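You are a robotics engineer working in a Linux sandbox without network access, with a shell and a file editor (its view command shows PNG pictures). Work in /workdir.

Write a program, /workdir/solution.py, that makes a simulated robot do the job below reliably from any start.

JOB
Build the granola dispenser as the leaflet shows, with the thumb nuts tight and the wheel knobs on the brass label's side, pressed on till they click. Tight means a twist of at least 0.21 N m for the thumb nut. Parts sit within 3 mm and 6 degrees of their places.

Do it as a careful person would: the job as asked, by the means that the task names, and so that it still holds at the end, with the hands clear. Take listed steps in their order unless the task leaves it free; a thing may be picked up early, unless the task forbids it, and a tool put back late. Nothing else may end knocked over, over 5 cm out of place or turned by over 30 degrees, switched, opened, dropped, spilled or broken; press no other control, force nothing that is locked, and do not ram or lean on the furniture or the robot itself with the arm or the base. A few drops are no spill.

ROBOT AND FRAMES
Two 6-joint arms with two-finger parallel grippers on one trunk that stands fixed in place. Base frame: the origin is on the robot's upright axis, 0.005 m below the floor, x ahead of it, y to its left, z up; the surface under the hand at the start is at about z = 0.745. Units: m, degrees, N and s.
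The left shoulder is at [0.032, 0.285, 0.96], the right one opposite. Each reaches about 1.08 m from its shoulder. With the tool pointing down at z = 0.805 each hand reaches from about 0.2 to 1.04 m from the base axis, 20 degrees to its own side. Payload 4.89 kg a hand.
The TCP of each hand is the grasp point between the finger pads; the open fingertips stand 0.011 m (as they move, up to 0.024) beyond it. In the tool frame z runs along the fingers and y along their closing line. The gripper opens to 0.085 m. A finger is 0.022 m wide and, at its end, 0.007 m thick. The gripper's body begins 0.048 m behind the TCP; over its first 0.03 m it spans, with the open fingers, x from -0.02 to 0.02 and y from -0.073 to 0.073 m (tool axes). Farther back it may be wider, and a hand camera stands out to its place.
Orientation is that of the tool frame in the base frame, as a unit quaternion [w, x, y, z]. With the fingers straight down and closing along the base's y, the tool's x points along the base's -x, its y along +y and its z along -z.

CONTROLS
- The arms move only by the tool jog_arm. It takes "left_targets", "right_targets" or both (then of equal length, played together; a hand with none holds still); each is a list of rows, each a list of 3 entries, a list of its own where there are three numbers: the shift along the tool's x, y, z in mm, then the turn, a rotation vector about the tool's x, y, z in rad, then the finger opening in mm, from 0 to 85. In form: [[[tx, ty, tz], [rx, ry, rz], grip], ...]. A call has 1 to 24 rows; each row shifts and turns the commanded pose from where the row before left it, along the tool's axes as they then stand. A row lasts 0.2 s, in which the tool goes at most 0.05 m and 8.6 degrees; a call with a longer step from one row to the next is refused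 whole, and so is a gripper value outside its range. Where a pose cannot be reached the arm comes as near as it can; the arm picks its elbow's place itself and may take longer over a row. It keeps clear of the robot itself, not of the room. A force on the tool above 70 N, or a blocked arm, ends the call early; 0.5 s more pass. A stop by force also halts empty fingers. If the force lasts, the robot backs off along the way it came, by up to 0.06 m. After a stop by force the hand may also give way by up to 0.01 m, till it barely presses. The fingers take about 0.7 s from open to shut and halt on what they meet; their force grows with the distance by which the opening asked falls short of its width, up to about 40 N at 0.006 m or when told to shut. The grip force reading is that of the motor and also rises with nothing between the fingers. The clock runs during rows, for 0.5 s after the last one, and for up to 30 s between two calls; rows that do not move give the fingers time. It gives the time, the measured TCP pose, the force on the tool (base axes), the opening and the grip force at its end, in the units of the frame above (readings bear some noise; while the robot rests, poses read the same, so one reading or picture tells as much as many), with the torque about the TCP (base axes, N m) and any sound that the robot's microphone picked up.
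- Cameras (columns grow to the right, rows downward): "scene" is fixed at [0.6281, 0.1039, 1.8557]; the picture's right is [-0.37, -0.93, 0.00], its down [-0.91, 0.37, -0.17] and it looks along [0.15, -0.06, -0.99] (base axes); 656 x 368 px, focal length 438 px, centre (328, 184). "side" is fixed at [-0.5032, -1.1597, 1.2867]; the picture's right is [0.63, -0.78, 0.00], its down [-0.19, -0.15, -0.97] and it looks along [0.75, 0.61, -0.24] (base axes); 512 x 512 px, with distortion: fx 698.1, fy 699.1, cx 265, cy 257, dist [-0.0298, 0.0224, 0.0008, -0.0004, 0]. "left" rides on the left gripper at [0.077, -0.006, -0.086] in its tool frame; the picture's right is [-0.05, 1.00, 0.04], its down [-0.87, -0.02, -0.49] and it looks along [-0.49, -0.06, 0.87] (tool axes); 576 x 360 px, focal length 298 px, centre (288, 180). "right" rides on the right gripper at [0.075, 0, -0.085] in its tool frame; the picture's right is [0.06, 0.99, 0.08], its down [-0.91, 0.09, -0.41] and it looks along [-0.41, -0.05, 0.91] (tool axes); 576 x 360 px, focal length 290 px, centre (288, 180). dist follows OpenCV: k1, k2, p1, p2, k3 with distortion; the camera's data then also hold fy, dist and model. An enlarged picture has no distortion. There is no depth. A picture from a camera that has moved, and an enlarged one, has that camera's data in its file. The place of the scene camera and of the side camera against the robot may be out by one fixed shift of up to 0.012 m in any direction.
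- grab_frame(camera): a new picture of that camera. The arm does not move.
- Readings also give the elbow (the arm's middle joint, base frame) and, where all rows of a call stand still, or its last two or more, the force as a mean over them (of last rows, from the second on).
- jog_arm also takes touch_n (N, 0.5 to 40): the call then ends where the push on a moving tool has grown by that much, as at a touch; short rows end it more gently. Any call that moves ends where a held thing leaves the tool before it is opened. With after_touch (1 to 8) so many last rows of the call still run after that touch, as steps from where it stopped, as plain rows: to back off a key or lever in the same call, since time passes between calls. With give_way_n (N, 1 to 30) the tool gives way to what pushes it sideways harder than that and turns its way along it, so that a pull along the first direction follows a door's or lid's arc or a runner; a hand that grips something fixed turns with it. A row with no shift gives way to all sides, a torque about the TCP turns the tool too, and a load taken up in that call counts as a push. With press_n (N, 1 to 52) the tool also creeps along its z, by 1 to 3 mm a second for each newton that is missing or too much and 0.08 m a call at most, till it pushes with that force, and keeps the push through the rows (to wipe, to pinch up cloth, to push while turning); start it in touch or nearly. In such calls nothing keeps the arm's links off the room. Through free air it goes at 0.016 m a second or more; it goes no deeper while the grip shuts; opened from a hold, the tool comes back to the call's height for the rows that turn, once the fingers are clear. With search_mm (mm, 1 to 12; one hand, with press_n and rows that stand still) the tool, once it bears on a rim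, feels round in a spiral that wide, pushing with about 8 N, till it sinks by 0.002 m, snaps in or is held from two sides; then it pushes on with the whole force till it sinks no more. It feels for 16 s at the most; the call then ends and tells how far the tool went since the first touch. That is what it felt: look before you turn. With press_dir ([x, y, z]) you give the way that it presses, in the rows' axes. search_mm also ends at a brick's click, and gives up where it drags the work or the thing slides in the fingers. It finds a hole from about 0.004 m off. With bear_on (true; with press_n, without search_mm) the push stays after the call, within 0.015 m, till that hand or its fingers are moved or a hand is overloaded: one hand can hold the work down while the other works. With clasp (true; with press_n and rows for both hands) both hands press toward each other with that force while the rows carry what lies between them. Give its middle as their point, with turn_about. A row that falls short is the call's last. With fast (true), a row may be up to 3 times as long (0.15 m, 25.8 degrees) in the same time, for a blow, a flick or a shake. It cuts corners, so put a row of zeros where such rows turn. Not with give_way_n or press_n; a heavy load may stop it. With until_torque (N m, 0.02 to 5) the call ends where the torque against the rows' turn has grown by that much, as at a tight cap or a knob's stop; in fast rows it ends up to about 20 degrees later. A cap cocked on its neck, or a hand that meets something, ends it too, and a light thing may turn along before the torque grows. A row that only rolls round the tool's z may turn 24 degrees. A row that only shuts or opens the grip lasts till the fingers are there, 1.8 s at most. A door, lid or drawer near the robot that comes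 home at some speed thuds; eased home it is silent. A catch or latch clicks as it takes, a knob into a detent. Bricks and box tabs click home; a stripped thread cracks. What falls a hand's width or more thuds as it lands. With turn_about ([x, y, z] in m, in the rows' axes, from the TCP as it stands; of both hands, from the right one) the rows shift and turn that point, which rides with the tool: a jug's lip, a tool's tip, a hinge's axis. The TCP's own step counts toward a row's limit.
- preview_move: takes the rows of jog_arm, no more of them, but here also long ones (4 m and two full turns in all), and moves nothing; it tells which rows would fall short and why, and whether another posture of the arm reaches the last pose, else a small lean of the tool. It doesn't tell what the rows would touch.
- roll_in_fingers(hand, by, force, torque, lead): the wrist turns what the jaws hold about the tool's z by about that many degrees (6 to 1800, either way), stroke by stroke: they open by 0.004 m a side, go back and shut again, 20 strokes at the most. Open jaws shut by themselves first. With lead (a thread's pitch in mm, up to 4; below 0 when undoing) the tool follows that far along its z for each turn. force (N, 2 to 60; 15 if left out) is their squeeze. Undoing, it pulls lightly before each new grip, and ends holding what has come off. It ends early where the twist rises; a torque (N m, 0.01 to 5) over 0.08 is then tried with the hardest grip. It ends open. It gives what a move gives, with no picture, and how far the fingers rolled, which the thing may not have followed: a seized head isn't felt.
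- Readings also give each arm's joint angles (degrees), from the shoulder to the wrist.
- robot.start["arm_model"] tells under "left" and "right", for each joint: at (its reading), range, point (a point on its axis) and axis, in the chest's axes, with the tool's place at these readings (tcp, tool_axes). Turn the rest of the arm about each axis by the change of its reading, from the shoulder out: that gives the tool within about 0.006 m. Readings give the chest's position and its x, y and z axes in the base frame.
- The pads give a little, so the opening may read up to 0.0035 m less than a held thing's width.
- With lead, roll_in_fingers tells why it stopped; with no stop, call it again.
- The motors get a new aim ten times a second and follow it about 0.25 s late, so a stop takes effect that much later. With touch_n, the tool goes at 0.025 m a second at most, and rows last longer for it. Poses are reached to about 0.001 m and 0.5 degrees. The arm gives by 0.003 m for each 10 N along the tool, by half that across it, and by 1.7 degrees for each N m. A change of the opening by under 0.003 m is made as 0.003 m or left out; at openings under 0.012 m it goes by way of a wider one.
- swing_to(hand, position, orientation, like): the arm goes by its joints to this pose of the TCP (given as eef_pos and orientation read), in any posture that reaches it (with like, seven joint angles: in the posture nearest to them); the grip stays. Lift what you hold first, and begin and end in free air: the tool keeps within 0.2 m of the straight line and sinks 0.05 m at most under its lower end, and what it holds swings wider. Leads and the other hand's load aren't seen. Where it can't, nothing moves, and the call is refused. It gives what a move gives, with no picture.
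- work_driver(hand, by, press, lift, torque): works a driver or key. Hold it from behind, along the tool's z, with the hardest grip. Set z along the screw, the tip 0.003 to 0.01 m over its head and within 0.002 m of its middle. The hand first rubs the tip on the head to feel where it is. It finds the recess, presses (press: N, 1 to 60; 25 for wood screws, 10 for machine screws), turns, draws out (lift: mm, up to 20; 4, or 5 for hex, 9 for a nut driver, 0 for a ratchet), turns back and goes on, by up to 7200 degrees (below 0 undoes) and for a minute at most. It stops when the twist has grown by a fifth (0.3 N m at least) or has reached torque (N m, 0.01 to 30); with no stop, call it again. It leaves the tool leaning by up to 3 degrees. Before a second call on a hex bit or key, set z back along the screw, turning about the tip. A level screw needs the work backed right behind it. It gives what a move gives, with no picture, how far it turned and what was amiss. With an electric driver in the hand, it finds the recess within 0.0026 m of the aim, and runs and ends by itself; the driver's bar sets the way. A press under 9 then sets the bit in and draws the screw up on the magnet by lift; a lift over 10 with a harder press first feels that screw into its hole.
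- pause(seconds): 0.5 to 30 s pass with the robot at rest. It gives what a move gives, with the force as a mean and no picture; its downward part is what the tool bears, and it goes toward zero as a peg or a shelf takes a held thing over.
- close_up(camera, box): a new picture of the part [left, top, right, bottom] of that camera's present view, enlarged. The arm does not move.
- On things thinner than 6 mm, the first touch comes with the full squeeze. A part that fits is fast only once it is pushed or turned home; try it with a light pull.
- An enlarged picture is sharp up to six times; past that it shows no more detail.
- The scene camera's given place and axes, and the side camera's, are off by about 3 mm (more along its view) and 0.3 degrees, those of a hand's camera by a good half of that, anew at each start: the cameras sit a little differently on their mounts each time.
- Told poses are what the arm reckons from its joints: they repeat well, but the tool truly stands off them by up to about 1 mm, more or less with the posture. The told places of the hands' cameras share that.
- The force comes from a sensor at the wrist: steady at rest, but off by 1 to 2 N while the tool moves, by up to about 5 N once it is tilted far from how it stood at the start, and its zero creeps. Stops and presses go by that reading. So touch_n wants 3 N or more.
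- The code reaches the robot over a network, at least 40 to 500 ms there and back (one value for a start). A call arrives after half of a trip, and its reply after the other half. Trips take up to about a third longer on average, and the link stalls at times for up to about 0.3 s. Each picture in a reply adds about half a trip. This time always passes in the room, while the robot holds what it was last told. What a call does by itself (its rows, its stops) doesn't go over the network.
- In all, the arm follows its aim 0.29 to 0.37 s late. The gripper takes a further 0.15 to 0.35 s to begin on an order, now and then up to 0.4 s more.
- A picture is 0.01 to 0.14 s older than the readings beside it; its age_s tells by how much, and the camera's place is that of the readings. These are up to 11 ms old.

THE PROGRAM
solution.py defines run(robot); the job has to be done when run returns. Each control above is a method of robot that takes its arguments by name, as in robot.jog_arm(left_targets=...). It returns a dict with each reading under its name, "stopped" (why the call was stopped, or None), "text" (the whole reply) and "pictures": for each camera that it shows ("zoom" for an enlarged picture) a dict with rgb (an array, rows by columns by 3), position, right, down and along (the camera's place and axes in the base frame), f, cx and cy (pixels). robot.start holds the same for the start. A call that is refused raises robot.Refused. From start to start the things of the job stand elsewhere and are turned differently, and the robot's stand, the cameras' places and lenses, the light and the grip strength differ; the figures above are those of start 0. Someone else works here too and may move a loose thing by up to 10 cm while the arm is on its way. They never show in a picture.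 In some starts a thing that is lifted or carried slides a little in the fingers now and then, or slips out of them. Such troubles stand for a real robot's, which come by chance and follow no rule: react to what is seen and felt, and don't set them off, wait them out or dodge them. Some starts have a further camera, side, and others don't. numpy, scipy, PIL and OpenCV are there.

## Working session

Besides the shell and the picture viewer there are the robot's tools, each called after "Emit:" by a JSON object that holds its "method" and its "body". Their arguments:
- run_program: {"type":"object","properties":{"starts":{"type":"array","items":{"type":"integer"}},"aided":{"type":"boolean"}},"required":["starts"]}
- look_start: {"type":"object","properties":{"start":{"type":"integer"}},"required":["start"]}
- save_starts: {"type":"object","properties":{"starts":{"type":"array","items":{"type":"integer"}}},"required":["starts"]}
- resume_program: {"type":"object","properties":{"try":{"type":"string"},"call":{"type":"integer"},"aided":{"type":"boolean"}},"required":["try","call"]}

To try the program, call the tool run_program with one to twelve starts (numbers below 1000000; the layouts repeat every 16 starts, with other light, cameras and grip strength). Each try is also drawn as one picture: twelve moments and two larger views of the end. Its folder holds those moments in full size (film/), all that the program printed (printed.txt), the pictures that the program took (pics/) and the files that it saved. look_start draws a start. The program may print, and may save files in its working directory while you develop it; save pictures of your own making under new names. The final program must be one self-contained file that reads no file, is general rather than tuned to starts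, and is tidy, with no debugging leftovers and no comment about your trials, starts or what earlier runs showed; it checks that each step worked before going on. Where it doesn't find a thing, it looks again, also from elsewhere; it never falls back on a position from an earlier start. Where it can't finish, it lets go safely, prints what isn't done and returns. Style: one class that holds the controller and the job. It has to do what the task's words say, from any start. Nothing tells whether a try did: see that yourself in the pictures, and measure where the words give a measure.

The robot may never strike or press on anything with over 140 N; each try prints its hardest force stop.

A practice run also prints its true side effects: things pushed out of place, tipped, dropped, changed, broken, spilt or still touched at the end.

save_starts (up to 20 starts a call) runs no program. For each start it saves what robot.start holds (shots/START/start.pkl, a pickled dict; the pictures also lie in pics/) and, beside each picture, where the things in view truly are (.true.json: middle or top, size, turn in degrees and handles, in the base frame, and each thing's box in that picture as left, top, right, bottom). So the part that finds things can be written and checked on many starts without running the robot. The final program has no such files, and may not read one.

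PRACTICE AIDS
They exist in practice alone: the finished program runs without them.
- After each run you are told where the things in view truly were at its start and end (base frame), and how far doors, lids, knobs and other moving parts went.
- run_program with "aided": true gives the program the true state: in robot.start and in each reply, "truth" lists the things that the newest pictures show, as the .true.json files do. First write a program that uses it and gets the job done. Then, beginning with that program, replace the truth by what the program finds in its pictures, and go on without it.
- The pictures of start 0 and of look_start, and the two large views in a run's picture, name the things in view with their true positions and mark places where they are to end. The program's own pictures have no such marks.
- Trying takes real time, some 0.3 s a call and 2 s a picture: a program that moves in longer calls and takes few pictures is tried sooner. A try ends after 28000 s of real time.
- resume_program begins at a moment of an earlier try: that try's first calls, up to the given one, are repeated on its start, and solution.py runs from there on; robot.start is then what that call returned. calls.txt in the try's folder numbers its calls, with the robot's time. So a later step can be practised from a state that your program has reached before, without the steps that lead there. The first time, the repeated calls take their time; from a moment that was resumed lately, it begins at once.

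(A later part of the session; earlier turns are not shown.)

```bash
cd /workdir && cat src/20_fit.py src/25_survey.py
```

```text
    # -------------------------------------------------------------------------- fitting edges

    @staticmethod
    def pixels(view, local):
        """Columns and rows of points that are given in the camera's frame."""
        return view.f * local[..., :2] / np.maximum(local[..., 2:], 0.01) + view.centre

    def project(self, view, pose, points):
        """Columns and rows of points that are given in the frame of a pose."""
        return self.pixels(view, carry(inv(view.pose) @ pose, points))

    @staticmethod
    def sample(image, pixels):
        if not len(pixels):
            return np.zeros(pixels.shape[:-1] + image.shape[2:])
        flat = pixels.reshape(len(pixels), -1, 2).astype(np.float32)
        values = cv2.remap(image, flat, None, cv2.INTER_LINEAR, borderMode=cv2.BORDER_REPLICATE)
        return values.reshape(pixels.shape[:-1] + image.shape[2:])

    def sized(self, pose):
        """The pose of a drawing, with the size that the parts have at this start."""
        return pose @ np.diag([self.scale, self.scale, self.scale, 1.0])

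    def outline(self, view, kind, drawing, screens=(), margin=0.0):
        """The edge points of a part (drawing: its sized pose) that a view shows, and their directions."""
        shape = DRAWINGS[kind]
        eye = view.pose[:3, 3]
        local_eye = carry(inv(drawing), eye)
        points, along = map(np.concatenate, zip(self.edges[kind], flanks(shape, local_eye, 1.5 * MM)))
        world = carry(drawing, points)
        where = self.pixels(view, carry(inv(view.pose), world))
        shown = ((where > 3 - margin) & (where < view.size - 4 + margin)).all(1)
        shown &= np.abs((unit(points - local_eye) * along).sum(1)) < 0.97
        shown &= ~hides(shape, points, local_eye)
        for screen, pose in list(screens) + view.screens:
            shown &= ~hides(screen, carry(inv(pose), world), carry(inv(pose), eye))
        return points[shown], along[shown]

    def trace(self, view, to_camera, points, along, reach):
        """Looks to both sides of each edge point, by reach pixels, for an edge in the picture."""
        where = self.pixels(view, carry(to_camera, points))
        tangent = unit(self.pixels(view, carry(to_camera, points + MM * along)) - where)
        normal = tangent[:, ::-1] * [1, -1]
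        steps = np.arange(-np.ceil(reach) - 1.5, np.ceil(reach) + 1.6, 0.5)
        grid = (where[:, None, None] + normal[:, None, None] * steps[:, None, None]
                + tangent[:, None, None] * np.arange(-2, 3)[:, None])
        profile = self.sample(view.image, grid).mean(2)
        slope = np.linalg.norm(profile[:, 2:] - profile[:, :-2], axis=2)
        before, here, after = slope[:, :-2], slope[:, 1:-1], slope[:, 2:]
        contrast = here / (profile[:, 2:-2].mean(2) + 40)
        peak = (here >= before) & (here > after) & (contrast > 0.02)
        offset = steps[2:-2] + 0.25 * (after - before) / np.maximum(2 * here - before - after, 1e-6)
        merit = peak * np.sqrt(contrast) * np.exp(-(steps[2:-2] / reach) ** 2)
        best = np.arange(len(points)), merit.argmax(1)
        weight = peak[best] * contrast[best] / (contrast[best] + 0.05)
        return where + normal * np.where(peak[best], offset[best], 0)[:, None], normal, weight

    def fit(self, views, kind, place, spread, screens=(), reaches=(3.0, 1.5, 0.8, 0.5)):
        """Finds the numbers x for which the drawing, at the sized pose place(x), lies on the views' edges.

        Each number is expected within its spread of zero; reaches are how far (mm) each round looks for edges.
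        Gives the numbers and the share of edge points found, in the direction where that is least.
        """
        spread = np.array(spread, float)
        x, share = np.zeros(len(spread)), 0.0
        for reach in reaches:
            traced = []
            for view in views:
                to_camera = inv(view.pose) @ place(x * spread)
                points, along = self.outline(view, kind, place(x * spread), screens)
                if len(points) > 8:
                    span = max(1.5, reach * MM * view.f / np.median(carry(to_camera, points)[:, 2]))
                    found, normal, weight = self.trace(view, to_camera, points, along, span)
                    traced.append((view, points, found, normal, weight, np.full(len(points), span)))
            if not traced:
                break
            normals, weight, span = (np.concatenate([row[i] for row in traced]) for i in (3, 4, 5))

            def misses(values):
                pose = place(values * spread)
                return np.concatenate([((self.project(view, pose, points) - found) * normal).sum(1)
                                       for view, points, found, normal, _, _ in traced])

            miss = misses(x)
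            slopes = np.stack([(misses(x + 1e-3 * step) - miss) / 1e-3 for step in np.eye(len(x))], 1)
            for _ in range(6):
                trust = 0.25 * weight / (1 + (4 * miss / span) ** 2) ** 2
                stiffness = slopes.T @ (slopes * trust[:, None]) + np.eye(len(x))
                step = np.linalg.solve(stiffness, -slopes.T @ (trust * miss) - x)
                x, miss = x + step, miss + slopes @ step
            met = normals[(weight > 0) & (np.abs(miss) < np.maximum(1.0, 0.7 * span))]
            share = np.linalg.eigvals(np.linalg.solve(normals.T @ normals + np.eye(2), met.T @ met)).real.min()
        return x * spread, share

    # ------------------------------------------------------------------------ surveying the table

    def mosaic(self, camera):
        """A camera's whole view, put together from enlarged pictures where it shows the work area."""
        times = 2 if camera in HANDS else 4
        picture = self.call("grab_frame", camera=camera)["pictures"][camera]
        whole = self.view(camera, picture)
        (width, height), tile = whole.size, whole.size // times
        image = cv2.resize(np.asarray(picture["rgb"], np.float32), None, fx=times, fy=times)
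        area = np.mgrid[0.45:1.2:0.02, -0.85:0.85:0.02, self.table:self.table:1j].reshape(3, -1).T
        wanted = (self.pixels(whole, carry(inv(whole.pose), area)) // tile).tolist()
        for column, row in itertools.product(range(times), repeat=2):
            if [column, row] in wanted:
                frame = [int(value) for value in (*tile * (column, row), *tile * (column + 1, row + 1))]
                zoom = self.call("close_up", camera=camera, box=frame)["pictures"]["zoom"]
                image[row * height:(row + 1) * height, column * width:(column + 1) * width] = zoom["rgb"]
        return self.view(camera, dict(picture, rgb=image, **{key: picture[key] * times for key in ("f", "cx", "cy")}))

    @staticmethod
    def flatten(view, frame, size, step):
        """The view as it falls on a frame's x-y plane, with columns along x and rows along y; NaN where it ends."""
        lens = np.array([[view.f, 0, view.centre[0]], [0, view.f, view.centre[1]], [0, 0, 1]])
        plane = (inv(view.pose) @ frame)[:3, [0, 1, 3]] * [step, step, 1]
        return cv2.warpPerspective(view.image, lens @ plane, (round(size[0] / step), round(size[1] / step)),
                                   flags=cv2.WARP_INVERSE_MAP | cv2.INTER_LINEAR, borderValue=(np.nan,) * 3)

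    def level_maps(self, view, height):
        """The edge maps of the work area, in hundredths, for edges at some height over the table."""
        if height not in view.levels:
            flat = self.flatten(view, AREA @ shift(z=self.table + height), AREA_SIZE, CELL / 2)
            view.levels[height] = np.rint(100 * self.edge_maps(flat)[:, ::2, ::2]).astype(np.int8)
        return view.levels[height]

    def candidates(self, view, kind, rest):
        """Scores and poses at which the upper edges of a part, resting in some way, suit a view best."""
        shape, above = DRAWINGS[kind], 100 * rest[2, :3]
        overhead = 0.3 * MM * np.array([(1, 1, 3), (1, -1, 3), (-1, 1, 3), (-1, -1, 3)]) @ rest[:3, :3]
        upper = np.array(self.edges[kind])[:, ~inside(shape, self.edges[kind][0] + overhead[:, None]).any(0)]
        points, along = map(np.concatenate, zip(upper, flanks(shape, above, 1.6 * MM)))
        shown = ~hides(shape, points, above) & (np.abs(along @ rest[2, :3]) < 0.9)
        chosen = np.flatnonzero(shown)[np.linspace(0, shown.sum() - 1, 90).astype(int)]
        points, along = carry(self.sized(rest), points[chosen]), along[chosen] @ rest[:3, :3].T
        levels, lengthwise = np.round(points[:, 2] / (5 * MM)) * 5 * MM, np.abs(along[:, 0]) > np.abs(along[:, 1])
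        rows, columns = self.level_maps(view, levels[0]).shape[1:]
        best, turns = np.zeros((rows, columns), np.float32), np.zeros((rows, columns))
        step = np.degrees(3 * MM / np.abs(points[:, :2]).max())
        for angle in np.arange(0, self.period(kind, rest), step):
            offsets = np.round(carry(turn("z", angle), points)[:, :2] / CELL).astype(int)
            directions = np.round((heading(along.T) + angle) / 22.5).astype(int) % 8
            sums = np.zeros((2, rows + 200, columns + 200), np.int16)
            for (x, y), level, direction, group in zip(100 - offsets, levels, directions, lengthwise):
                sums[int(group), y:y + rows, x:x + columns] += self.level_maps(view, level)[direction]
            score = np.minimum(*sums[:, 100:-100, 100:-100] / np.float32(100 * np.bincount(lengthwise))[:, None, None])
            turns[score > best], best = angle, np.maximum(best, score)
        for _ in range(8):
            _, score, _, (column, row) = cv2.minMaxLoc(best)
            cv2.circle(best, (column, row), int(0.02 / CELL), 0, -1)
            yield score, AREA @ shift(column * CELL, row * CELL, self.table) @ turn("z", turns[row, column]) @ rest

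    def coloured(self, view, kind, pose):
        """How nearly, from 0 to 1, the view shows a part's colour at a pose."""
        half, *ranges = COLOURS[kind]
        points = np.array([(a, b, 1) for a, b in itertools.product((-1, 0, 1), repeat=2) if a or b]) * half * MM
        red, green, blue = np.median(self.sample(view.image, self.project(view, self.sized(pose), points)), 0)
        total = red + green + blue
        values = np.array([(red - blue) / (total + 30), (green - red) / (total + 30), total / 3])
        return np.exp(-(((values - np.clip(values, *zip(*ranges))) / (0.07, 0.07, 40)) ** 2).sum())

    def spot(self, view, kind):
        """The likeliest pose in a view for a part that stands clear of the known things, and how likely it is."""
        found = [(None, 0.0)]
        for score, rough in self.candidates(view, kind, next(self.rests(kind))):
            thing = SimpleNamespace(kind=kind, pose=rough)
            clear = self.leeway(thing, rough) > -2 * MM and self.unclaimed(rough)
            for flip in FLIPS.get(kind, [0]) if clear else ():
                pose, share = self.refine([view], kind, rough @ turn("z", flip), (3, 3, 2, 0.05, 0.05, 3),
                                          self.screens(thing), shift(*rough[:3, 3]), (4, 3, 2, 1.5))
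                found.append((pose, score * share * self.coloured(view, kind, pose)))
                pose[2, 3] = rough[2, 3]
        return best_of(found)

    def unexplained(self, view):
        """A view without what is unchanged since the survey, and without the known things or their edges."""
        known = np.zeros(view.image.shape[:2], np.uint8)
        for thing in self.standing():
            to_camera = inv(view.pose) @ self.sized(thing.pose)
            if thing.kind in ("base", "bridge", "dish"):
                points = self.outline(view, thing.kind, self.sized(thing.pose))[0]
                known[tuple(self.pixels(view, carry(to_camera, points)).astype(int).T[::-1])] = 1
            else:
                where = self.pixels(view, carry(to_camera, self.corners[thing.kind]))
                cv2.fillConvexPoly(known, cv2.convexHull(where.astype(np.int32)), 1)
        blank = cv2.distanceTransform(1 - known, cv2.DIST_L2, 3) < 0.003 * view.f / (view.pose[2, 3] - self.table)
        if view.camera == "scene":
            change = (np.abs(view.image - self.backdrop) / (view.image + self.backdrop + 40)).max(2)
            blank |= cv2.dilate(cv2.blur(change, (15, 15)), np.ones((41, 41))) < 0.06
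        image = np.where(blank[..., None], np.float32("nan"), view.image)
        return SimpleNamespace(**vars(view) | dict(image=image, levels={}))

    def likeliest(self, view, kind, found, count):
        """Of scored poses, the few best that lie apart; the part's colour speaks for a pose."""
        chosen = []
        for merit, pose in sorted(((score * max(0.4, self.coloured(view, kind, pose)), pose) for score, pose in found),
                                  key=lambda one: -one[0]):
            apart = all(np.linalg.norm(self.middle(kind, pose) - self.middle(kind, one)) > 0.035 for one in chosen)
            if merit > SPOTTED / 2 and apart:
                note('suspect', round(merit, 2), self.middle(kind, pose))
                chosen.append(pose)
        return chosen[:count]

    def suspects(self, view, thing):
        """The likeliest poses in a view for a part that fell over, or onto something near where it was lost."""
        kind, rest_of_view, others = thing.kind, self.unexplained(view), self.standing()
        lying = [one for rest in self.rests(kind) for one in self.candidates(rest_of_view, kind, rest)]
        for pose in self.likeliest(view, kind, lying, 3):
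            middle = self.middle(kind, pose)
            lifts = np.outer(np.arange(0.15, 0, -0.003), unit(view.pose[:3, 3] - middle))
            balls = np.c_[middle + lifts, np.full(len(lifts), 0.8 * (middle[2] - self.table))]
            borne = (lift for lift, ball in zip(lifts, balls) if self.room_around(ball[None], others) < 0)
            yield shift(*next(borne, [0])) @ pose
        bodies = [carry(self.sized(one.pose), self.corners[one.kind]) for one in others if one.kind in GRIPS]
        tops = {round(body[:, 2].max() - self.table, 2) for body in bodies
                if cdist(body[:, :2], [thing.pose[:2, 3]]).min() < 0.1}
        perched = [(score, pose) for top, rest in itertools.product(tops, self.rests(kind))
                   for score, pose in self.candidates(view, kind, shift(z=top) @ rest)
                   if abs(self.leeway(thing, pose)) < 0.008 and self.unclaimed(pose)
                   and self.in_sight(view.pose, thing, self.middle(kind, pose)[None])]
        yield from self.likeliest(view, kind, perched, 2)

    def unclaimed(self, pose):
        """Whether no known thing stands at a pose."""
        return all(gap(one.pose, pose)[0] > 0.02 for one in self.standing())

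    def find(self, view, thing):
        """Looks for a lost thing in a view: on the dispenser if it was there, and else anywhere on the table."""
        if thing.kind == "leaflet":
            far_side = shift(1.05, 0.25, self.table)
            thing.pose, share = self.locate(view, "leaflet", far_side, 0.55, 35, height=3, coarse=6)
            thing.lost = share < 0.25
            return
        if thing.side is not None and thing.pose is not None:
            reach, swing, coarse = (0.14, 45, 2.5) if thing.kind == "base" else (0.005, 3, 1.5)
            pose, share = self.locate(view, thing.kind, thing.pose, reach, swing, self.screens(thing), coarse=coarse)
            thing.lost = share < 0.6
            if thing.kind == "base" and not thing.lost:
                self.follow(pose @ inv(thing.pose))
        if not thing.lost:
            return
        pose, merit = self.spot(view, thing.kind)
        note('spot', thing.kind, round(merit, 2))
        if thing.pose is not None and thing.kind != "base":
            for pose in itertools.chain([pose] * int(merit > SPOTTED), self.suspects(view, thing)):
                suspect = SimpleNamespace(kind=thing.kind, pose=pose)
                if self.examine(suspect) and self.unclaimed(suspect.pose):
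                    thing.pose, thing.side, thing.lost = suspect.pose, None, False
                    return
        elif merit > SPOTTED:
            if thing.pose is None:
                thing.pose, thing.side = pose, 0 if thing.kind == "base" else None
            else:
                self.follow(pose @ turn("z", 180 * (pose[:3, 0] @ thing.pose[:3, 0] < 0)) @ inv(thing.pose))
            thing.lost = False

    def overviews(self):
        """Views of the table: from the scene camera, and then from the hands' cameras at several places."""
        for hand in HANDS:
            self.park(hand)
        yield self.mosaic("scene")
        for (x, y, lean), hand in itertools.product(OVERVIEWS, HANDS):
            pose = self.viewpoint(hand, np.array([x, y * SIDE[hand], self.table]), 0, lean, 0.5)
            self.park(self.other(hand))
            if self.free(hand, pose):
                self.travel(hand, pose)
                yield self.mosaic(hand)

    def find_lost(self):
        """Looks for all lost things, from as many places as that takes."""
        for view in self.overviews() if any(thing.lost for thing in self.things) else ():
            for thing in self.things:
                if thing.lost:
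                    self.find(view, thing)
            if not any(thing.lost for thing in self.things):
                return
        for thing in self.things:
            if thing.lost:
                raise RuntimeError(f"a {thing.kind} is nowhere to be seen")

    def survey(self):
        """Finds all things, their size and the table's height."""
        for hand in HANDS:
            calibrated = self.calibrate(hand)
            self.park(hand)
            if not calibrated:
                self.calibrate(hand)
        view, merits = self.mosaic("scene"), {}
        self.things, self.backdrop = [], view.image
        for self.scale in (0.935, 0.957, 0.98, 1.0):
            merits[self.scale] = self.spot(view, "bridge")[1]
        self.scale = max(merits, key=merits.get)
        self.things = [SimpleNamespace(kind=kind, pose=None, side=None, lost=True, in_hand=None, hold=None)
                       for kind in ("leaflet", *COLOURS) for _ in range(1 if kind in SINGLE else 2)]
        for thing in self.things:
            self.find(view, thing)
        self.find_lost()
        bridge = self.loose("bridge")[0]
        self.measure(bridge)
        seen, share = self.locate(view, "bridge", bridge.pose, 0.025, 2, height=10, coarse=2)
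        if share > 0.6:
            self.lens_error["scene"] = inv(view.told) @ shift(*(bridge.pose - seen)[:3, 3]) @ view.pose
        note('scene error', pp(self.lens_error["scene"]), self.scale, self.table)
        for thing in self.things:
            thing.pose, thing.lost = (thing.pose, False) if thing is bridge else (None, True)
        self.find_lost()
        outlines = [carry(self.sized(one.pose), self.corners[one.kind]) for one in self.things if one.kind != "leaflet"]
        self.bounds = ConvexHull(np.concatenate(outlines)[:, :2]).equations
        return True

    def label_contrast(self, face):
        """How much brighter the middle of one of the base's long sides is than the rest; None if it can't be seen."""
        base = self.part("base")
        strip = np.array([(x, -70.2, z) for x in range(-70, 71, 2) for z in (5, 7, 9)]) * MM
        points = carry(self.sized(base.pose @ face), strip)
        for lean, aside, hand in itertools.product((45, 35, 25), (0, 25, -25, 50, -50), sorted(HANDS, key=self.parked)):
            pose = self.viewpoint(hand, points.mean(0), heading((base.pose @ face)[:3, 1]) + aside, lean, 0.28)
            if self.in_sight(pose @ self.mount[hand], base, points) and self.free(hand, pose, 0.03, alone=True):
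                self.park(self.other(hand))
                self.travel(hand, pose)
                self.confirm(hand, base, 0.012, 3)
                points = carry(self.sized(base.pose @ face), strip)
                view = self.snap(hand, points)
                red = self.sample(view.image, self.pixels(view, carry(inv(view.pose), points)))[:, 0]
                along = np.abs(strip[:, 0]) / MM
                return np.median(red[along < 38]) / np.median(red[along > 44])
        return None

    def read_label(self):
        """Turns the base's frame so that the brass label lies on its -y side."""
        base = self.part("base")
        near, far = sorted((np.eye(4), turn("z", 180)), key=lambda face: -(base.pose @ face)[0, 1])
        here = self.label_contrast(near)
        there = self.label_contrast(far) if here is None or here < 1.5 else 1.0
        note('label', here, there)
        if here is None and there is None:
            front = SimpleNamespace(kind="base", pose=base.pose @ near @ self.at(y=-100))
            hider = min(self.movable(), key=lambda thing: gap(thing.pose, front.pose)[0])
            self.move_over(self.detours(hider, reserved=[front]))
            raise RuntimeError("the brass label can't be seen")
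        base.pose = base.pose @ (near if (here or 1.3) > (there or 1.3) else far)
        return True
```

```bash
cd /workdir && cat src/30_plan.py
```

```text
    # ------------------------------------------------------------------------------- planning

    def holds(self, kind):
        """The ways to hold a part, each with the tool's pose in the part's frame."""
        for way, flip, tilt in itertools.product(GRIPS[kind], (0, 180), TILTS):
            if flip and not any(way.middle[:2]):
                continue
            width, pose = way.width * self.scale * MM, turn("y", tilt) @ DOWN
            pad = carry(pose @ shift(z=fingertip(width)), PAD)
            pose[2, 3] = -way.depth * self.scale * MM - pad[:, 2].min()
            pose[0, 3] = -pad[np.abs(pad[:, 2] + pose[2, 3]) < 2 * MM, 0].mean()
            contact = self.at(*way.middle) @ turn("z", way.spin + flip) @ turn("y", way.pitch)
            yield SimpleNamespace(pose=contact @ pose, middle=contact[:3, 3], tilt=tilt, cost=way.cost,
                                  width=width, opening=min(width + SLACK, WIDE_OPEN))

    @staticmethod
    def twists(kind, seated):
        """The turns that leave a part as good as it was."""
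        if kind == "wheel":
            return [turn("y", angle) for angle in (range(-60, 61, 10) if seated else [0])]
        return [turn("z", angle) for angle in range(0, 360, 15 if kind in ROUND else 180)]

    def effort(self, hand, pose, opening, things, via=()):
        """What it costs to come in to a pose along the tool's axis, and to pass others; infinite if it can't."""
        way = []
        for stop in (pose, pose @ shift(z=-0.035), pose @ shift(z=-APPROACH), *via):
            way.append(arm_joints(hand, stop))
            if way[-1] is None or abs(way[-1][5]) > 160:
                return np.inf
        least = 0.1
        for joints in way:
            least = min(least, self.room(hand, joints, opening, things, alone=True))
            if least < 1.0 * MM:
                return np.inf
        elbow = min(joints[2] for joints in way)
        return (max(0, 6 - least / MM) * 0.6 + max(0, 30 - elbow) * 0.12 + abs(way[0][5]) / 300
                + (angle_between(pose[:3, 2], -UP) / 45) ** 2)

    def grasp(self, hand, hold, thing, pose, others, seated=False):
        """The best way for a hand to have a thing at a pose with a given hold, among other things."""
        best = SimpleNamespace(hand=hand, hold=hold, pose=pose, twist=None, cost=np.inf)
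        if seated and (hold.cost >= MAKESHIFT or thing.kind == "nut" and hold.tilt):
            return best
        for twist in self.twists(thing.kind, seated):
            things = others + [SimpleNamespace(kind=thing.kind, pose=pose @ twist)]
            via = [pose @ self.at(z=SEATS[thing.kind][2]) @ shift(z=STANDOFF) @ twist @ hold.pose] if seated else []
            cost = hold.cost / 2 + self.effort(hand, pose @ twist @ hold.pose, hold.opening, things, via)
            if cost < best.cost:
                best.twist, best.cost = twist, cost
        best.cost += 0.4 * self.parked(hand)
        return best

    def grasps(self, thing, pose, others, seated=False):
        """One grasp for each hand and hold, always in the same order."""
        for hold, hand in itertools.product(self.holds(thing.kind), HANDS):
            yield self.grasp(hand, hold, thing, pose, others, seated)

    def reachable(self, thing, others, cost=6.0):
        return any(grasp.cost < cost for grasp in self.grasps(thing, thing.pose, others))

    @staticmethod
    def cheapest(grasps, count=3):
        return sorted((grasp for grasp in grasps if grasp.cost < np.inf), key=lambda grasp: grasp.cost)[:count]

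    def inland(self, points):
        """How far points lie inside the stretch of the table that the parts were laid out on."""
        return -(points[..., :2] @ self.bounds[:, :2].T + self.bounds[:, 2]).max(-1)

    def spots(self, thing, rest, period, reserved=()):
        """Free poses to set a thing down at, turned within a period, at the roomiest and nearest places."""
        others = self.standing(thing) + list(reserved)
        points = np.mgrid[0.5:1:0.02, -0.7:0.7:0.02, self.table:self.table:1j].reshape(3, -1).T
        points = points[self.inland(points) > 0.035]
        room = np.min([distance_to(BODIES[one.kind], carry(inv(self.sized(one.pose)), points + height * UP))
                       for one in others for height in (0.005, 0.07)], axis=0)
        merit = np.minimum(room, 0.11) - 0.1 * np.linalg.norm(points[:, :2] - [0.62, 0], axis=1)
        chosen = []
        for point in points[np.argsort(-merit)]:
            if len(chosen) < 8 and all(np.linalg.norm(point - other) > 0.08 for other in chosen):
                chosen.append(point)
        poses = [shift(*point) @ turn("z", angle) @ rest for point in chosen for angle in range(0, period, 20)]
        return [pose for pose in poses if self.leeway(thing, pose, others) > 0.012]

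    def leeway(self, thing, pose, others=None):
        """How far a thing would be, at a pose, from some other things or from all of them."""
        corners = carry(self.sized(pose), self.corners[thing.kind])
        others = self.standing(thing) if others is None else others
        return self.room_around(np.c_[corners, np.zeros(len(corners))], others)

    def detours(self, thing, ends=None, reserved=()):
        """Plans that move a thing to where it can be taken for one of the given grasps, or else from straight above."""
        others, rest = self.standing(thing), next(self.rests(thing.kind))
        takes = self.cheapest(self.grasps(thing, thing.pose, others))
        if ends is None:
            ends = [SimpleNamespace(hand=hand, hold=next(self.holds(thing.kind)), cost=0) for hand in HANDS]
        for spot in self.spots(thing, rest, self.period(thing.kind, rest), reserved) if takes and ends else ():
            onward = min(self.grasp(end.hand, end.hold, thing, spot, others).cost + 2 * end.cost for end in ends)
            for take in takes if onward < np.inf else ():
                leave = self.grasp(take.hand, take.hold, thing, spot, others)
                yield SimpleNamespace(thing=thing, take=take, leave=leave, cost=take.cost + leave.cost + onward + 2)

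    @staticmethod
    def toppled(thing):
        return angle_between(thing.pose[:3, 2], UP) > 32

    def rightings(self, thing):
        """Plans that turn a toppled thing about the closing line: upright, or else first onto its side."""
        others = self.standing(thing)
        takes = self.cheapest(self.grasps(thing, thing.pose, others), 24)

        def onward(spot):
            slant = shift(*self.middle(thing.kind, spot)) @ turn("z", heading(spot[:3, 2])) @ turn("y", 45) @ DOWN
            return min(10, *(self.effort(hand, slant @ shift(z=-0.02) @ turn("z", flip), 0.05, others)
                             for hand in HANDS for flip in (0, 180)))

        for take, lean in itertools.product(takes, (0, -70, 70, -90, 90)):
            rest = shift(z=0.004) @ self.lying(thing.kind, nudge([0, 0, 0, *np.radians(lean) * take.hold.pose[:3, 1]]))
            if angle_between((rest @ take.hold.pose)[:3, 2], -UP) >= 61:
                continue
            for spot in self.spots(thing, rest, 360)[:36]:
                cost = take.cost + self.effort(take.hand, spot @ take.hold.pose, take.hold.opening, others)
                if cost < np.inf:
                    yield SimpleNamespace(thing=thing, take=take, leave=SimpleNamespace(pose=spot, twist=np.eye(4)),
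                                          cost=cost + (abs(lean) / 7 + onward(spot) if lean else 0))

    def clearings(self, things, seat=None):
        """Plans that move away another thing, which bars the way to one of the things or to their seat."""
        for other in self.movable(*things):
            if any(self.reachable(thing, self.standing(thing, other), np.inf) for thing in things) and (
                    seat is None or self.cheapest(self.grasps(things[0], seat, self.standing(other), seated=True))):
                yield from (plan for plan in self.detours(other) if gap(plan.leave.pose, other.pose)[0] > 0.1)

    def plan(self, things, seat):
        """Chooses a thing and the grasps to take and to leave it.

        That is one of the given things, to its seat or to a better pose on the table, or a thing that bars the way.
        """
        toppled = list(filter(self.toppled, things))
        if toppled:
            things, plans = toppled, [plan for thing in toppled for plan in self.rightings(thing)]
        else:
            ends = list(self.grasps(things[0], seat, self.standing(), seated=True))
            plans = [SimpleNamespace(thing=thing, take=take, leave=leave, cost=take.cost + 2 * leave.cost)
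                     for thing in things
                     for take, leave in zip(self.grasps(thing, thing.pose, self.standing(thing)), ends)]
            if min(plan.cost for plan in plans) > 7:
                plans += [plan for thing in things for plan in self.detours(thing, self.cheapest(ends))]
        if not self.cheapest(plans):
            plans = self.clearings(things, seat)
        for plan in self.cheapest(plans):
            note('plan cost', round(plan.cost, 2), plan.take.hand, 'tilt', plan.take.hold.tilt, 'w', round(plan.take.hold.width, 3), plan.thing.kind, 'direct', plan.leave.pose is seat)
            return plan
        for thing in things:
            thing.lost = True
        raise RuntimeError(f"no arm can bring a {things[0].kind} to its place")

    def strain(self, pose):
        """How far out of easy reach the work on the nuts, knobs and hoppers lies when the base stands at a pose.

        A label that faces away from the robot counts too, as the knobs can't be pushed on from straight behind.
        """
        places = np.array([(side * x, y, 0) for x, y in ((POST, 0), (BAY, -185), (BAY, 0)) for side in (-1, 1)]) * MM
        reaches = cdist(carry(self.sized(pose), places)[:, :2], [SHOULDER[hand][:2] for hand in HANDS]).min(1)
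        reaches[-2:] += 0.03  # the arms reach less far at the hoppers' height
        return max(0.0, reaches.max() - EASY_REACH) + max(0.0, 35 - abs(heading(-pose[:3, 1]))) / 500

    def plan_draw(self, others):
        """The grasp on the bridge and the shortest slide past other things that best bring the dispenser in reach."""
        base, bridge = self.part("base"), self.part("bridge")
        takes = self.cheapest(self.grasps(bridge, bridge.pose, self.standing(bridge)), 8)
        centre = shift(*base.pose[:3, 3])
        moves = [(np.linalg.norm(way) + abs(angle) / 500, shift(*way) @ about(centre, turn("z", angle)))
                 for way in self.grid(np.eye(3)[:2], 0.3, 0.015) for angle in range(-90, 91, 10)]
        for _, move in sorted(moves, key=lambda one: one[0] + 6 * self.strain(one[1] @ base.pose)):
            way = self.line(base.pose, move @ base.pose, 0.02)[::-1]
            if all(self.inland(carry(self.sized(pose), self.corners["base"])).min() > -0.02
                   and self.leeway(base, pose, others) > 0.01 for pose in way):
                for take in takes:
                    goal, *via = (pose @ inv(base.pose) @ bridge.pose @ take.twist @ take.hold.pose for pose in way)
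                    if self.effort(take.hand, goal, take.hold.opening, others, via) < np.inf:
                        return SimpleNamespace(take=take, move=move, way=way, strain=self.strain(way[0]))
        return SimpleNamespace(take=None, way=[], strain=self.strain(base.pose))
```

```bash
cd /workdir && cat src/40_job.py
```

```text
    # ------------------------------------------------------------------------------- handling

    def part(self, kind, side=0):
        """The part of that kind that sits on one side (-1 or 1) of the dispenser, or None."""
        return next((thing for thing in self.things if thing.kind == kind and thing.side in (0, side)), None)

    def loose(self, kind=None):
        return [thing for thing in self.things if kind in (None, thing.kind) and thing.side is None]

    def movable(self, *but):
        """The parts that lie about on the table."""
        return [thing for thing in self.standing(*but) if thing.side is None and thing.kind in GRIPS]

    def follow(self, move):
        """Notes that the dispenser has moved, with all that is on it."""
        for thing in self.things:
            if thing.side is not None:
                thing.pose = move @ thing.pose

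    def height(self, kind, mounted):
        return self.table + self.scale * MM * (SEATS[kind][1] if mounted and kind in SEATS else RESTING[kind])

    def seat(self, kind, side):
        """The pose that a part is to end in, from the present pose of the part that bears it, or else of the base."""
        bearer = self.part(SEATS[kind][0], side) or self.part("base")
        pose = bearer.pose @ shift(z=self.height(kind, True) - self.height(bearer.kind, True))
        if pose[:3, 1] @ self.part("base").pose[:3, 1] < 0:
            pose = pose @ turn("z", 180)
        pose = pose @ self.at({"bridge": 0, "nut": POST}.get(kind, BAY) * (side - bearer.side))
        return pose @ AXLE @ self.at(z=31) if kind == "knob" else pose

    def screens(self, thing):
        """What may hide a thing from a camera: the things near it and those in the hands."""
        near = [(one.kind, one.pose) for one in self.standing(thing) if gap(one.pose, thing.pose)[0] < 0.3]
        near += [(one.kind, self.tool(hand) @ one.in_hand) for hand, one in self.held.items()
                 if one is not None and one is not thing]
        return [((BODIES if kind == "hopper" else DRAWINGS)[kind], self.sized(pose)) for kind, pose in near]

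    def look_at(self, hand, thing, reach, swing, flips=(0,)):
        """Corrects a thing's pose by the hand's camera. Tells whether it is there."""
        view = self.snap(hand, self.around(thing.kind, thing.pose, reach + 0.004))
        below = self.height(thing.kind, thing.side is not None) - thing.pose[2, 3]
        expected = shift(z=below * (abs(below) < 3 * MM and thing.pose[2, 2] > 0.999)) @ thing.pose
        screens = self.screens(thing)
        pose, share = best_of(self.locate(view, thing.kind, expected @ turn("z", flip), reach, swing, screens)
                              for flip in flips)
        note('look', thing.kind, 'moved', pp(inv(thing.pose) @ pose))
        if share > SEEN:
            thing.pose = pose
        return share > SEEN

    def confirm(self, hand, thing, reach, swing):
        """Corrects a thing's pose, or gives it up as lost. A part that bears others tells where the dispenser is."""
        before = thing.pose
        if not self.look_at(hand, thing, reach, swing, FLIPS.get(thing.kind, [0]) if thing.side is None else [0]):
            thing.lost = True
            self.part("base").lost = thing.side is not None
            raise RuntimeError(f"the {thing.kind} isn't where it was")
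        if gap(thing.pose, before)[1] > 90:
            raise RuntimeError(f"the {thing.kind} lies the other way round")
        if thing.side is not None and thing.kind in [seat[0] for seat in SEATS.values()]:
            seen = thing.pose
            self.follow(self.level(seen, 0) @ inv(self.level(before, 0)))
            thing.pose = seen

    def look_in_hand(self, hand):
        """Measures how the held part sits in the fingers: it may have slid outward."""
        thing = self.held[hand]
        view = self.snap(hand, self.around(thing.kind, self.tool(hand) @ thing.in_hand, 0.012))
        pose = view.tool @ thing.in_hand
        frame = view.tool @ shift(*carry(thing.in_hand, thing.hold.middle))
        slides = self.grid(frame[:3, [0, 2]].T, 0.013, MM)
        rough = self.search([view], thing.kind, [pose], slides[slides @ frame[:3, 2] > -1.5 * MM])
        spread = (3, 0.4, 3, 0.7, 0.7, 0.7)
        kept = self.refine([view], thing.kind, pose, spread, frame=frame, reaches=(1.0, 0.8, 0.5))
        slid = self.refine([view], thing.kind, rough, spread, frame=frame)
        pose, share = slid if slid[1] > kept[1] + 0.1 else kept
        note('in hand change', pp(inv(frame) @ pose @ inv(thing.in_hand) @ inv(view.tool) @ frame))
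        if share < SEEN:
            raise RuntimeError(f"the {thing.kind} doesn't sit well in the fingers")
        thing.in_hand = inv(view.tool) @ pose

    def back_off(self, hand):
        self.slide(hand, self.aim[hand] @ shift(z=-APPROACH), 0.012, still=1)

    def pick(self, thing, grasp):
        """Shuts the fingers on a thing."""
        hand, hold = grasp.hand, grasp.hold
        thing.pose = thing.pose @ grasp.twist
        self.park(self.other(hand))
        self.opening[hand] = hold.opening
        self.travel(hand, thing.pose @ hold.pose @ shift(z=-APPROACH))
        self.confirm(hand, thing, 0.012, 8)
        goal = thing.pose @ hold.pose
        self.slide(hand, goal @ shift(z=-0.045))
        if not self.slide(hand, goal, 0.005, still=1, touch_n=5)["stopped"] and self.look_at(hand, thing, 0.004, 3):
            if gap(self.tool(hand), thing.pose @ hold.pose)[0] > 1.5 * MM:
                self.slide(hand, thing.pose @ hold.pose, 0.003, touch_n=5)
            self.set_fingers(hand, 0)
            note('width', self.width(hand), hold.width)
            if max(hold.width - 3.5 * MM, 0.7 * MM) < self.width(hand) < hold.width + 2.5 * MM:
                thing.in_hand, thing.hold, self.held[hand] = inv(hold.pose), hold, thing
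                return
            self.set_fingers(hand, hold.opening)
        thing.lost = True
        self.slide(hand, goal @ shift(z=-APPROACH), 0.012)
        raise RuntimeError(f"the fingers missed the {thing.kind}")

    def vantage(self, hand, near, thing):
        """A pose close to a given one from which the hand's camera sees much of a thing, past what the hand holds."""
        lens, load = self.lenses[hand], self.held[hand]
        mounted = [(BODIES[one.kind], self.sized(one.pose)) for one in self.standing(thing) if one.side is not None]
        best, best_merit = near, -1.0
        for way, bearing, up in [(0, 0, 0)] + list(itertools.product((0.04, 0.08, 0.12), range(0, 360, 45), (0, 0.04))):
            pose = shift(*turn("z", heading(near[:3, 1]) + bearing)[:2, 0] * way, up) @ near
            screens = mounted + [(finger_screen(self.width(hand)), pose)]
            if load is not None:
                screens.append((BODIES[load.kind], pose @ self.sized(load.in_hand)))
            view = SimpleNamespace(pose=pose @ self.mount[hand], f=lens["f"], centre=np.array([lens["cx"], lens["cy"]]),
                                   size=np.array(lens["rgb"].shape[1::-1]), screens=screens)
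            merit = len(self.outline(view, thing.kind, self.sized(thing.pose))[0]) * (1 - 2.5 * (way + up))
            if merit > best_merit and self.free(hand, pose, 0.012):
                best, best_merit = pose, merit
        return best

    def bring(self, grasp, side):
        """Brings the held part to the mouth of its seat. Gives the seat."""
        hand, thing = grasp.hand, self.held[grasp.hand]
        bearer, depth = self.part(SEATS[thing.kind][0], side), SEATS[thing.kind][2] * self.scale * MM

        def before_seat(way):
            return self.seat(thing.kind, side) @ shift(z=depth + way) @ grasp.twist @ inv(thing.in_hand)

        self.travel(hand, self.vantage(hand, before_seat(STANDOFF), bearer))
        self.confirm(hand, bearer, 0.008, 3)
        self.look_in_hand(hand)
        self.travel(hand, before_seat(STANDOFF))
        self.settle(hand, before_seat(0.004), carry(self.sized(thing.in_hand), self.corners[thing.kind]), 0.7 * MM)
        return self.seat(thing.kind, side)

    def short(self, hand, seat):
        """How far the held part still is from being home."""
        return (inv(seat) @ self.tool(hand) @ self.held[hand].in_hand)[2, 3]

    def advance(self, hand, seat, way, **options):
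        return self.slide(hand, shift(*-way * seat[:3, 2]) @ self.aim[hand], 0.0025 if way > 0 else 0.006, **options)

    def hook(self, hand, seat):
        """Starts a close fit by one corner: dips that corner, draws it snug, and levels the part about it."""
        kind = self.held[hand].kind
        length, width, outward = MOUTHS[kind]
        corner = seat @ self.at(length / 2, width / 2, SEATS[kind][2])
        rest = inv(corner @ shift(z=0.004)) @ self.aim[hand]
        stages = ((1.6, 3, 4.5), (1.6, -2.8, 4.5), (-1.6, -2.8, 4.5), (-1.6, -3.5, 0), (0, -4, 0))
        stops = [corner @ nudge([aside * outward * MM] * 2 + [height * MM, -dip / width, dip / length, 0]) @ rest
                 for aside, height, dip in stages]
        self.slide(hand, stops[0], still=1)
        self.jog(hand, [pose for a, b in zip(stops, stops[1:]) for pose in self.line(a, b, 0.002, 2) + [b]], touch_n=8)

    def insert(self, hand, seat):
        """Eases the held part into its seat, feeling round for the opening if it sticks. Tells whether it is home."""
        home = min(0.4 * SEATS[self.held[hand].kind][2], 2.5) * MM
        way = (-self.tool(hand)[:3, :3].T @ seat[:3, 2]).tolist()
        note('at mouth', pp(inv(seat) @ self.tool(hand) @ self.held[hand].in_hand))
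        if self.held[hand].kind in MOUTHS:
            self.hook(hand, seat)
            note('after hook', pp(inv(seat) @ self.tool(hand) @ self.held[hand].in_hand))
        self.advance(hand, seat, self.short(hand, seat) + 0.005, touch_n=6)
        note('after descent', pp(inv(seat) @ self.tool(hand) @ self.held[hand].in_hand))
        if self.short(hand, seat) > home:
            self.jog(hand, [], still=5 + int(self.short(hand, seat) / 0.003), press_n=7, press_dir=way)
            note('after press', pp(inv(seat) @ self.tool(hand) @ self.held[hand].in_hand))
        if self.short(hand, seat) > home:
            self.jog(hand, [], still=3, press_n=8, press_dir=way, search_mm=3)
            note('after search', pp(inv(seat) @ self.tool(hand) @ self.held[hand].in_hand))
        return -4 * MM < self.short(hand, seat) < home

    def work_down(self, hand, seat):
        """Lowers the held bridge over its studs. Tells whether it is home.

        Where it sticks, the hand yields to what pushes it sideways and moves it to and fro under a light push.
        """
        way, unloaded = -self.tool(hand)[:3, :3].T @ seat[:3, 2], self.wrench(hand)
        note('at mouth', pp(inv(seat) @ self.tool(hand) @ self.held[hand].in_hand))
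        self.advance(hand, seat, self.short(hand, seat) + 0.005, touch_n=4)
        note('after descent', pp(inv(seat) @ self.tool(hand) @ self.held[hand].in_hand))
        for reach, bearing in itertools.product((2, 3, 4), (90, 0, 45, 135)):
            if self.short(hand, seat) < 2 * MM:
                break
            push = self.wrench(hand) - unloaded
            eased = shift(*0.3 * MM * push[:2]) @ self.aim[hand] @ nudge([0, 0, 0, *-0.03 * push[5] * way])
            swing = np.outer(np.sin(np.linspace(0, 2 * np.pi, 21)), (seat @ turn("z", bearing))[:3, 0] * reach * MM)
            self.jog(hand, [shift(*aside) @ eased for aside in swing], still=2, press_n=5, press_dir=way.tolist())
            note('after wiggle', pp(inv(seat) @ self.tool(hand) @ self.held[hand].in_hand))
        return abs(self.short(hand, seat)) < 3 * MM

    def thread(self, hand, seat, entered, push=0):
        """Feels for the pin that the held part goes over, with light touches. Tells whether it has gone over it.

        A push (N) after each touch takes the part past the pin's chamfer.
        """
        before = self.aim[hand]
        for aside, bearing in [(0, 0)] + [(1.3, bearing) for bearing in (90, 270, 30, 210, 150, 330)]:
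            self.settle(hand, shift(*(seat @ turn("z", bearing))[:3, 0] * aside * MM) @ before)
            touched = self.advance(hand, seat, self.short(hand, seat) + 0.006, touch_n=4)["stopped"]
            if touched and push:
                self.jog(hand, [], still=6, press_n=push)
            note('thread', aside, bearing, pp(inv(seat) @ self.tool(hand) @ self.held[hand].in_hand))
            if self.short(hand, seat) < entered:
                self.advance(hand, seat, -0.001)
                return bool(touched)
            self.advance(hand, seat, -0.005)
        return False

    def slip_on(self, hand, seat):
        """Pushes the held knob over its axle as far as it goes lightly. Tells whether it is on."""
        return self.thread(hand, seat, 3.5 * MM)

    def screw_on(self, hand, seat):
        """Turns the held nut down its stud till it is tight. Tells whether it is; one that jams is taken off."""
        if not self.thread(hand, seat, 10.5 * MM, push=5):
            return False
        rolled = 0
        while rolled < RUN_DOWN[1]:
            reply = self.roll(hand, 1800, lead=PITCH, torque=TORQUE)
            rolled += abs(reply["fingers rolled"])
            note('rolled', self.short(hand, seat), int(rolled))
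            if "torque asked" in reply["text"] and rolled > RUN_DOWN[0]:
                return True
            if reply["stopped"]:
                break
        for _ in range(4):
            if self.roll(hand, -1800, lead=-PITCH, torque=2 * TORQUE)["stopped"]:
                break
        self.set_fingers(hand, 0)
        return False

    def roll(self, hand, degrees, **options):
        reply = self.call("roll_in_fingers", hand=hand, by=degrees, **options)
        self.aim[hand], self.opening[hand] = self.tool(hand), self.width(hand)
        return reply

    def release(self, hand, pose):
        """Leaves the held part at the pose that it rests in."""
        thing, self.held[hand] = self.held[hand], None
        thing.pose = pose
        self.set_fingers(hand, thing.hold.opening)
        self.back_off(hand)

    def set_down(self, hand, pose):
        """Sets the held part on the table."""
        self.travel(hand, shift(z=STANDOFF) @ pose @ inv(self.held[hand].in_hand))
        self.advance(hand, np.eye(4), 0.04, touch_n=4)
        self.release(hand, pose)

    def put_in(self, grasp, side):
        """Puts the held part into its seat, and sees that it stays there."""
        hand, thing = grasp.hand, self.held[grasp.hand]
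        join = {"bridge": self.work_down, "nut": self.screw_on, "knob": self.slip_on}.get(thing.kind, self.insert)
        for _ in range(2):
            seat = self.bring(grasp, side)
            if join(hand, seat):
                break
            self.advance(hand, seat, self.short(hand, seat) - SEATS[thing.kind][2] * MM - STANDOFF)
        else:
            raise RuntimeError(f"the {thing.kind} doesn't go in")
        thing.side = side
        self.release(hand, seat @ grasp.twist)
        if thing.kind != "knob":  # a knob is proved by its click
            self.confirm(hand, thing, 0.006, 3)
        note('result', pp(inv(seat) @ thing.pose))

    # -------------------------------------------------------------------------------- the job
    # Each step tells whether it is finished; it is begun anew till it is.

    def move_over(self, plans):
        """Moves a thing on the table by the best of some plans. Tells whether there was one."""
        for plan in self.cheapest(plans, 1):
            note('move over', plan.thing.kind, round(plan.cost, 2), plan.take.hand, 'tilt', plan.take.hold.tilt)
            turned_over = self.toppled(plan.thing)
            self.pick(plan.thing, plan.take)
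            self.set_down(plan.take.hand, plan.leave.pose @ plan.leave.twist)
            plan.thing.lost = turned_over
            return True
        return False

    def fetch_from_behind(self, kind):
        """Fetches forward the parts that those of a kind would bar the way to, once they are in their places."""
        coming = [SimpleNamespace(kind=kind, pose=self.seat(kind, side)) for side in (-1, 1)]
        fixed = self.standing(*self.movable())
        for thing in self.movable() * 2:  # the second round takes those that the first has cleared the way to
            others = self.standing(thing)
            barred = not self.reachable(thing, others + coming) and (
                self.reachable(thing, others) or not self.reachable(thing, fixed + coming))
            if barred and not self.move_over(self.detours(thing)):
                self.move_over(self.clearings([thing]))
        return True

    def add(self, kind, side):
        """Adds a part to the dispenser, or first makes a move on the table that helps toward that."""
        if self.part(kind, side) is None:
            seat = self.seat(kind, side)
            plan = self.plan(self.loose(kind), seat)
            if plan.leave.pose is seat:
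                self.pick(plan.thing, plan.take)
                self.put_in(plan.leave, side)
            else:
                self.move_over([plan])
        return self.part(kind, side) is not None

    def make_way(self):
        """Moves aside the parts that keep the dispenser from being drawn within reach."""
        if self.strain(self.part("base").pose) < BEARABLE or self.plan_draw(self.loose()).strain < BEARABLE:
            return True
        way = [SimpleNamespace(kind="base", pose=pose) for pose in self.plan_draw(self.loose("leaflet")).way]
        barring = (thing for thing in self.movable() if self.leeway(thing, thing.pose, way) < 0.012)
        return not any(self.move_over(self.detours(thing, reserved=way)) for thing in barring)

    def draw_near(self):
        """Slides the dispenser by its bridge plate to where both nuts and both knobs can be reached."""
        base, bridge = self.part("base"), self.part("bridge")
        plan = self.plan_draw(self.loose()) if self.strain(base.pose) > BEARABLE else None
        if plan is None or plan.strain > self.strain(base.pose) - MM:
            return True
        take, hand = plan.take, plan.take.hand
        goal = plan.move @ bridge.pose @ take.twist @ take.hold.pose
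        note('draw', pp(inv(base.pose) @ plan.move @ base.pose), self.strain(base.pose), plan.strain, take.hold.tilt)
        self.pick(bridge, take)
        before, self.held[hand] = self.tool(hand), None
        goal[2, 3] = before[2, 3]
        self.jog(hand, self.line(self.aim[hand], goal, 0.005, 2), still=1, touch_n=25)
        self.follow(self.level(self.tool(hand) @ inv(before) @ base.pose, base.pose[2, 3]) @ inv(base.pose))
        self.set_fingers(hand, take.hold.opening)
        self.back_off(hand)
        self.confirm(hand, base, 0.008, 3)
        return self.strain(base.pose) < plan.strain + BEARABLE

    @staticmethod
    def level(pose, height):
        """A pose set upright, at a height."""
        return shift(*pose[:2, 3], height) @ turn("z", heading(pose[:3, 1]) - 90)

    def squeeze(self, side):
        """Presses a knob on between the fingers of one hand: one on its face, the other on the axle's far end."""
        knob = self.part("knob", side)
        things = self.standing(knob, self.part("wheel", side))

        def astride(stance, aside=0.0, back=0.0):
            return self.seat("wheel", side) @ self.at(y=aside - 13.5) @ stance @ shift(z=-0.006 - back)

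        def cost(hand, stance):
            return self.parked(hand) + self.effort(hand, astride(stance), WIDE_OPEN, things)

        stances = [turn("y", tilt) @ DOWN @ turn("z", flip) for tilt in TILTS for flip in (0, 180)]
        hand, stance = min(itertools.product(HANDS, stances), key=lambda choice: cost(*choice))
        self.park(self.other(hand))
        self.opening[hand] = WIDE_OPEN
        self.travel(hand, astride(stance, -4, APPROACH))
        self.confirm(hand, self.part("chute", side), 0.008, 3)
        self.settle(hand, astride(stance, -4, 0.045))
        # The open fingers barely span both, so they pass the knob's rim first and then feel their way past the axle.
        blocked = self.slide(hand, astride(stance, -4, 0.012), 0.004, touch_n=4)["stopped"]
        for aside in () if blocked else (0, 1, -1, 2):
            self.slide(hand, astride(stance, aside, 0.012), 0.002)
            self.settle(hand, astride(stance, aside, 0.012))
            if not self.slide(hand, astride(stance, aside), 0.003, touch_n=4)["stopped"]:
                self.opening[hand] = 0.055
                self.jog(hand, [], still=5)
                note('squeeze', self.width(hand), 0.081 * self.scale, self.clicks, aside)
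                if self.width(hand) < 0.075 * self.scale:
                    knob.side, knob.lost = None, True
                self.jog(hand, [astride(stance, -1.1)], still=1)  # leaves the wheel in the middle of the chute
                self.set_fingers(hand, WIDE_OPEN)
                break
        self.slide(hand, self.aim[hand] @ shift(z=-0.012), 0.004)
        self.slide(hand, astride(stance, -2, 0.016), 0.002)
        self.back_off(hand)

    def fit_knob(self, kind, side):
        """Adds a knob and squeezes it till it clicks."""
        if self.part(kind, side) is None:
            self.clicks = 0
        if self.add(kind, side) and not self.clicks:
            self.squeeze(side)
        return self.clicks > 0 and self.part(kind, side) is not None

    def empty_hands(self):
        """Puts what a hand still holds back where it was taken, or else at a free place."""
        for hand, thing in self.held.items():
            if thing is not None:
                poses = [thing.pose] + self.spots(thing, next(self.rests(thing.kind)), 360)
                self.set_down(hand, next((pose for pose in poses if self.effort(
                    hand, pose @ inv(thing.in_hand), thing.hold.opening, self.standing()) < np.inf), thing.pose))
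                thing.lost = True

    def attempt(self, step, *arguments):
        """Does a step, and tells whether it is done.

        After a mishap it empties the hands, looks for what is lost and begins anew, unless the same keeps happening.
        """
        troubles = []
        for _ in range(14):
            try:
                self.empty_hands()
                self.find_lost()
                if step(*arguments):
                    return True
            except self.mishaps as trouble:
                troubles.append(str(trouble))
                if troubles.count(str(trouble)) > 3:
                    break
                print(f"Trying again: {trouble}.")
        return False

    def clear_off(self):
        """Lets go of everything and takes both arms away from the work."""
        for step in (self.empty_hands, lambda: self.park("left"), lambda: self.park("right")):
            try:
                step()
            except self.mishaps as trouble:
                print(f"Not clear of the work: {trouble}.")

    def steps(self):
        """The leaflet's steps in their order, each with its name, method and arguments."""
        far = 1 if self.part("base").pose[0, 0] > 0 else -1

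        def pair(kind, method=self.add):
            return [(f"first {kind}", method, kind, far), (f"second {kind}", method, kind, -far)]

        def ready(kind):
            return f"making ready for the {kind}", self.fetch_from_behind, kind

        return [*pair("dish"),
                ready("bridge"), ("bridge", self.add, "bridge", 0),
                ("making way for the base", self.make_way), ("drawing the base near", self.draw_near),
                *pair("nut"),
                ready("chute"), *pair("chute"),
                *pair("wheel"),
                *pair("knob", self.fit_knob),
                ready("hopper"), *pair("hopper"),
                *pair("lid")]

    def build(self):
        left = [("the whole job, as the parts or the label weren't found",)]
        if self.attempt(self.survey) and self.attempt(self.read_label):
            left = self.steps()
            while left and self.attempt(*left[0][1:]):
                del left[0]
        self.clear_off()
        print("Not done: " + ", ".join(step[0] for step in left) + "." if left else "The dispenser is built.")
```

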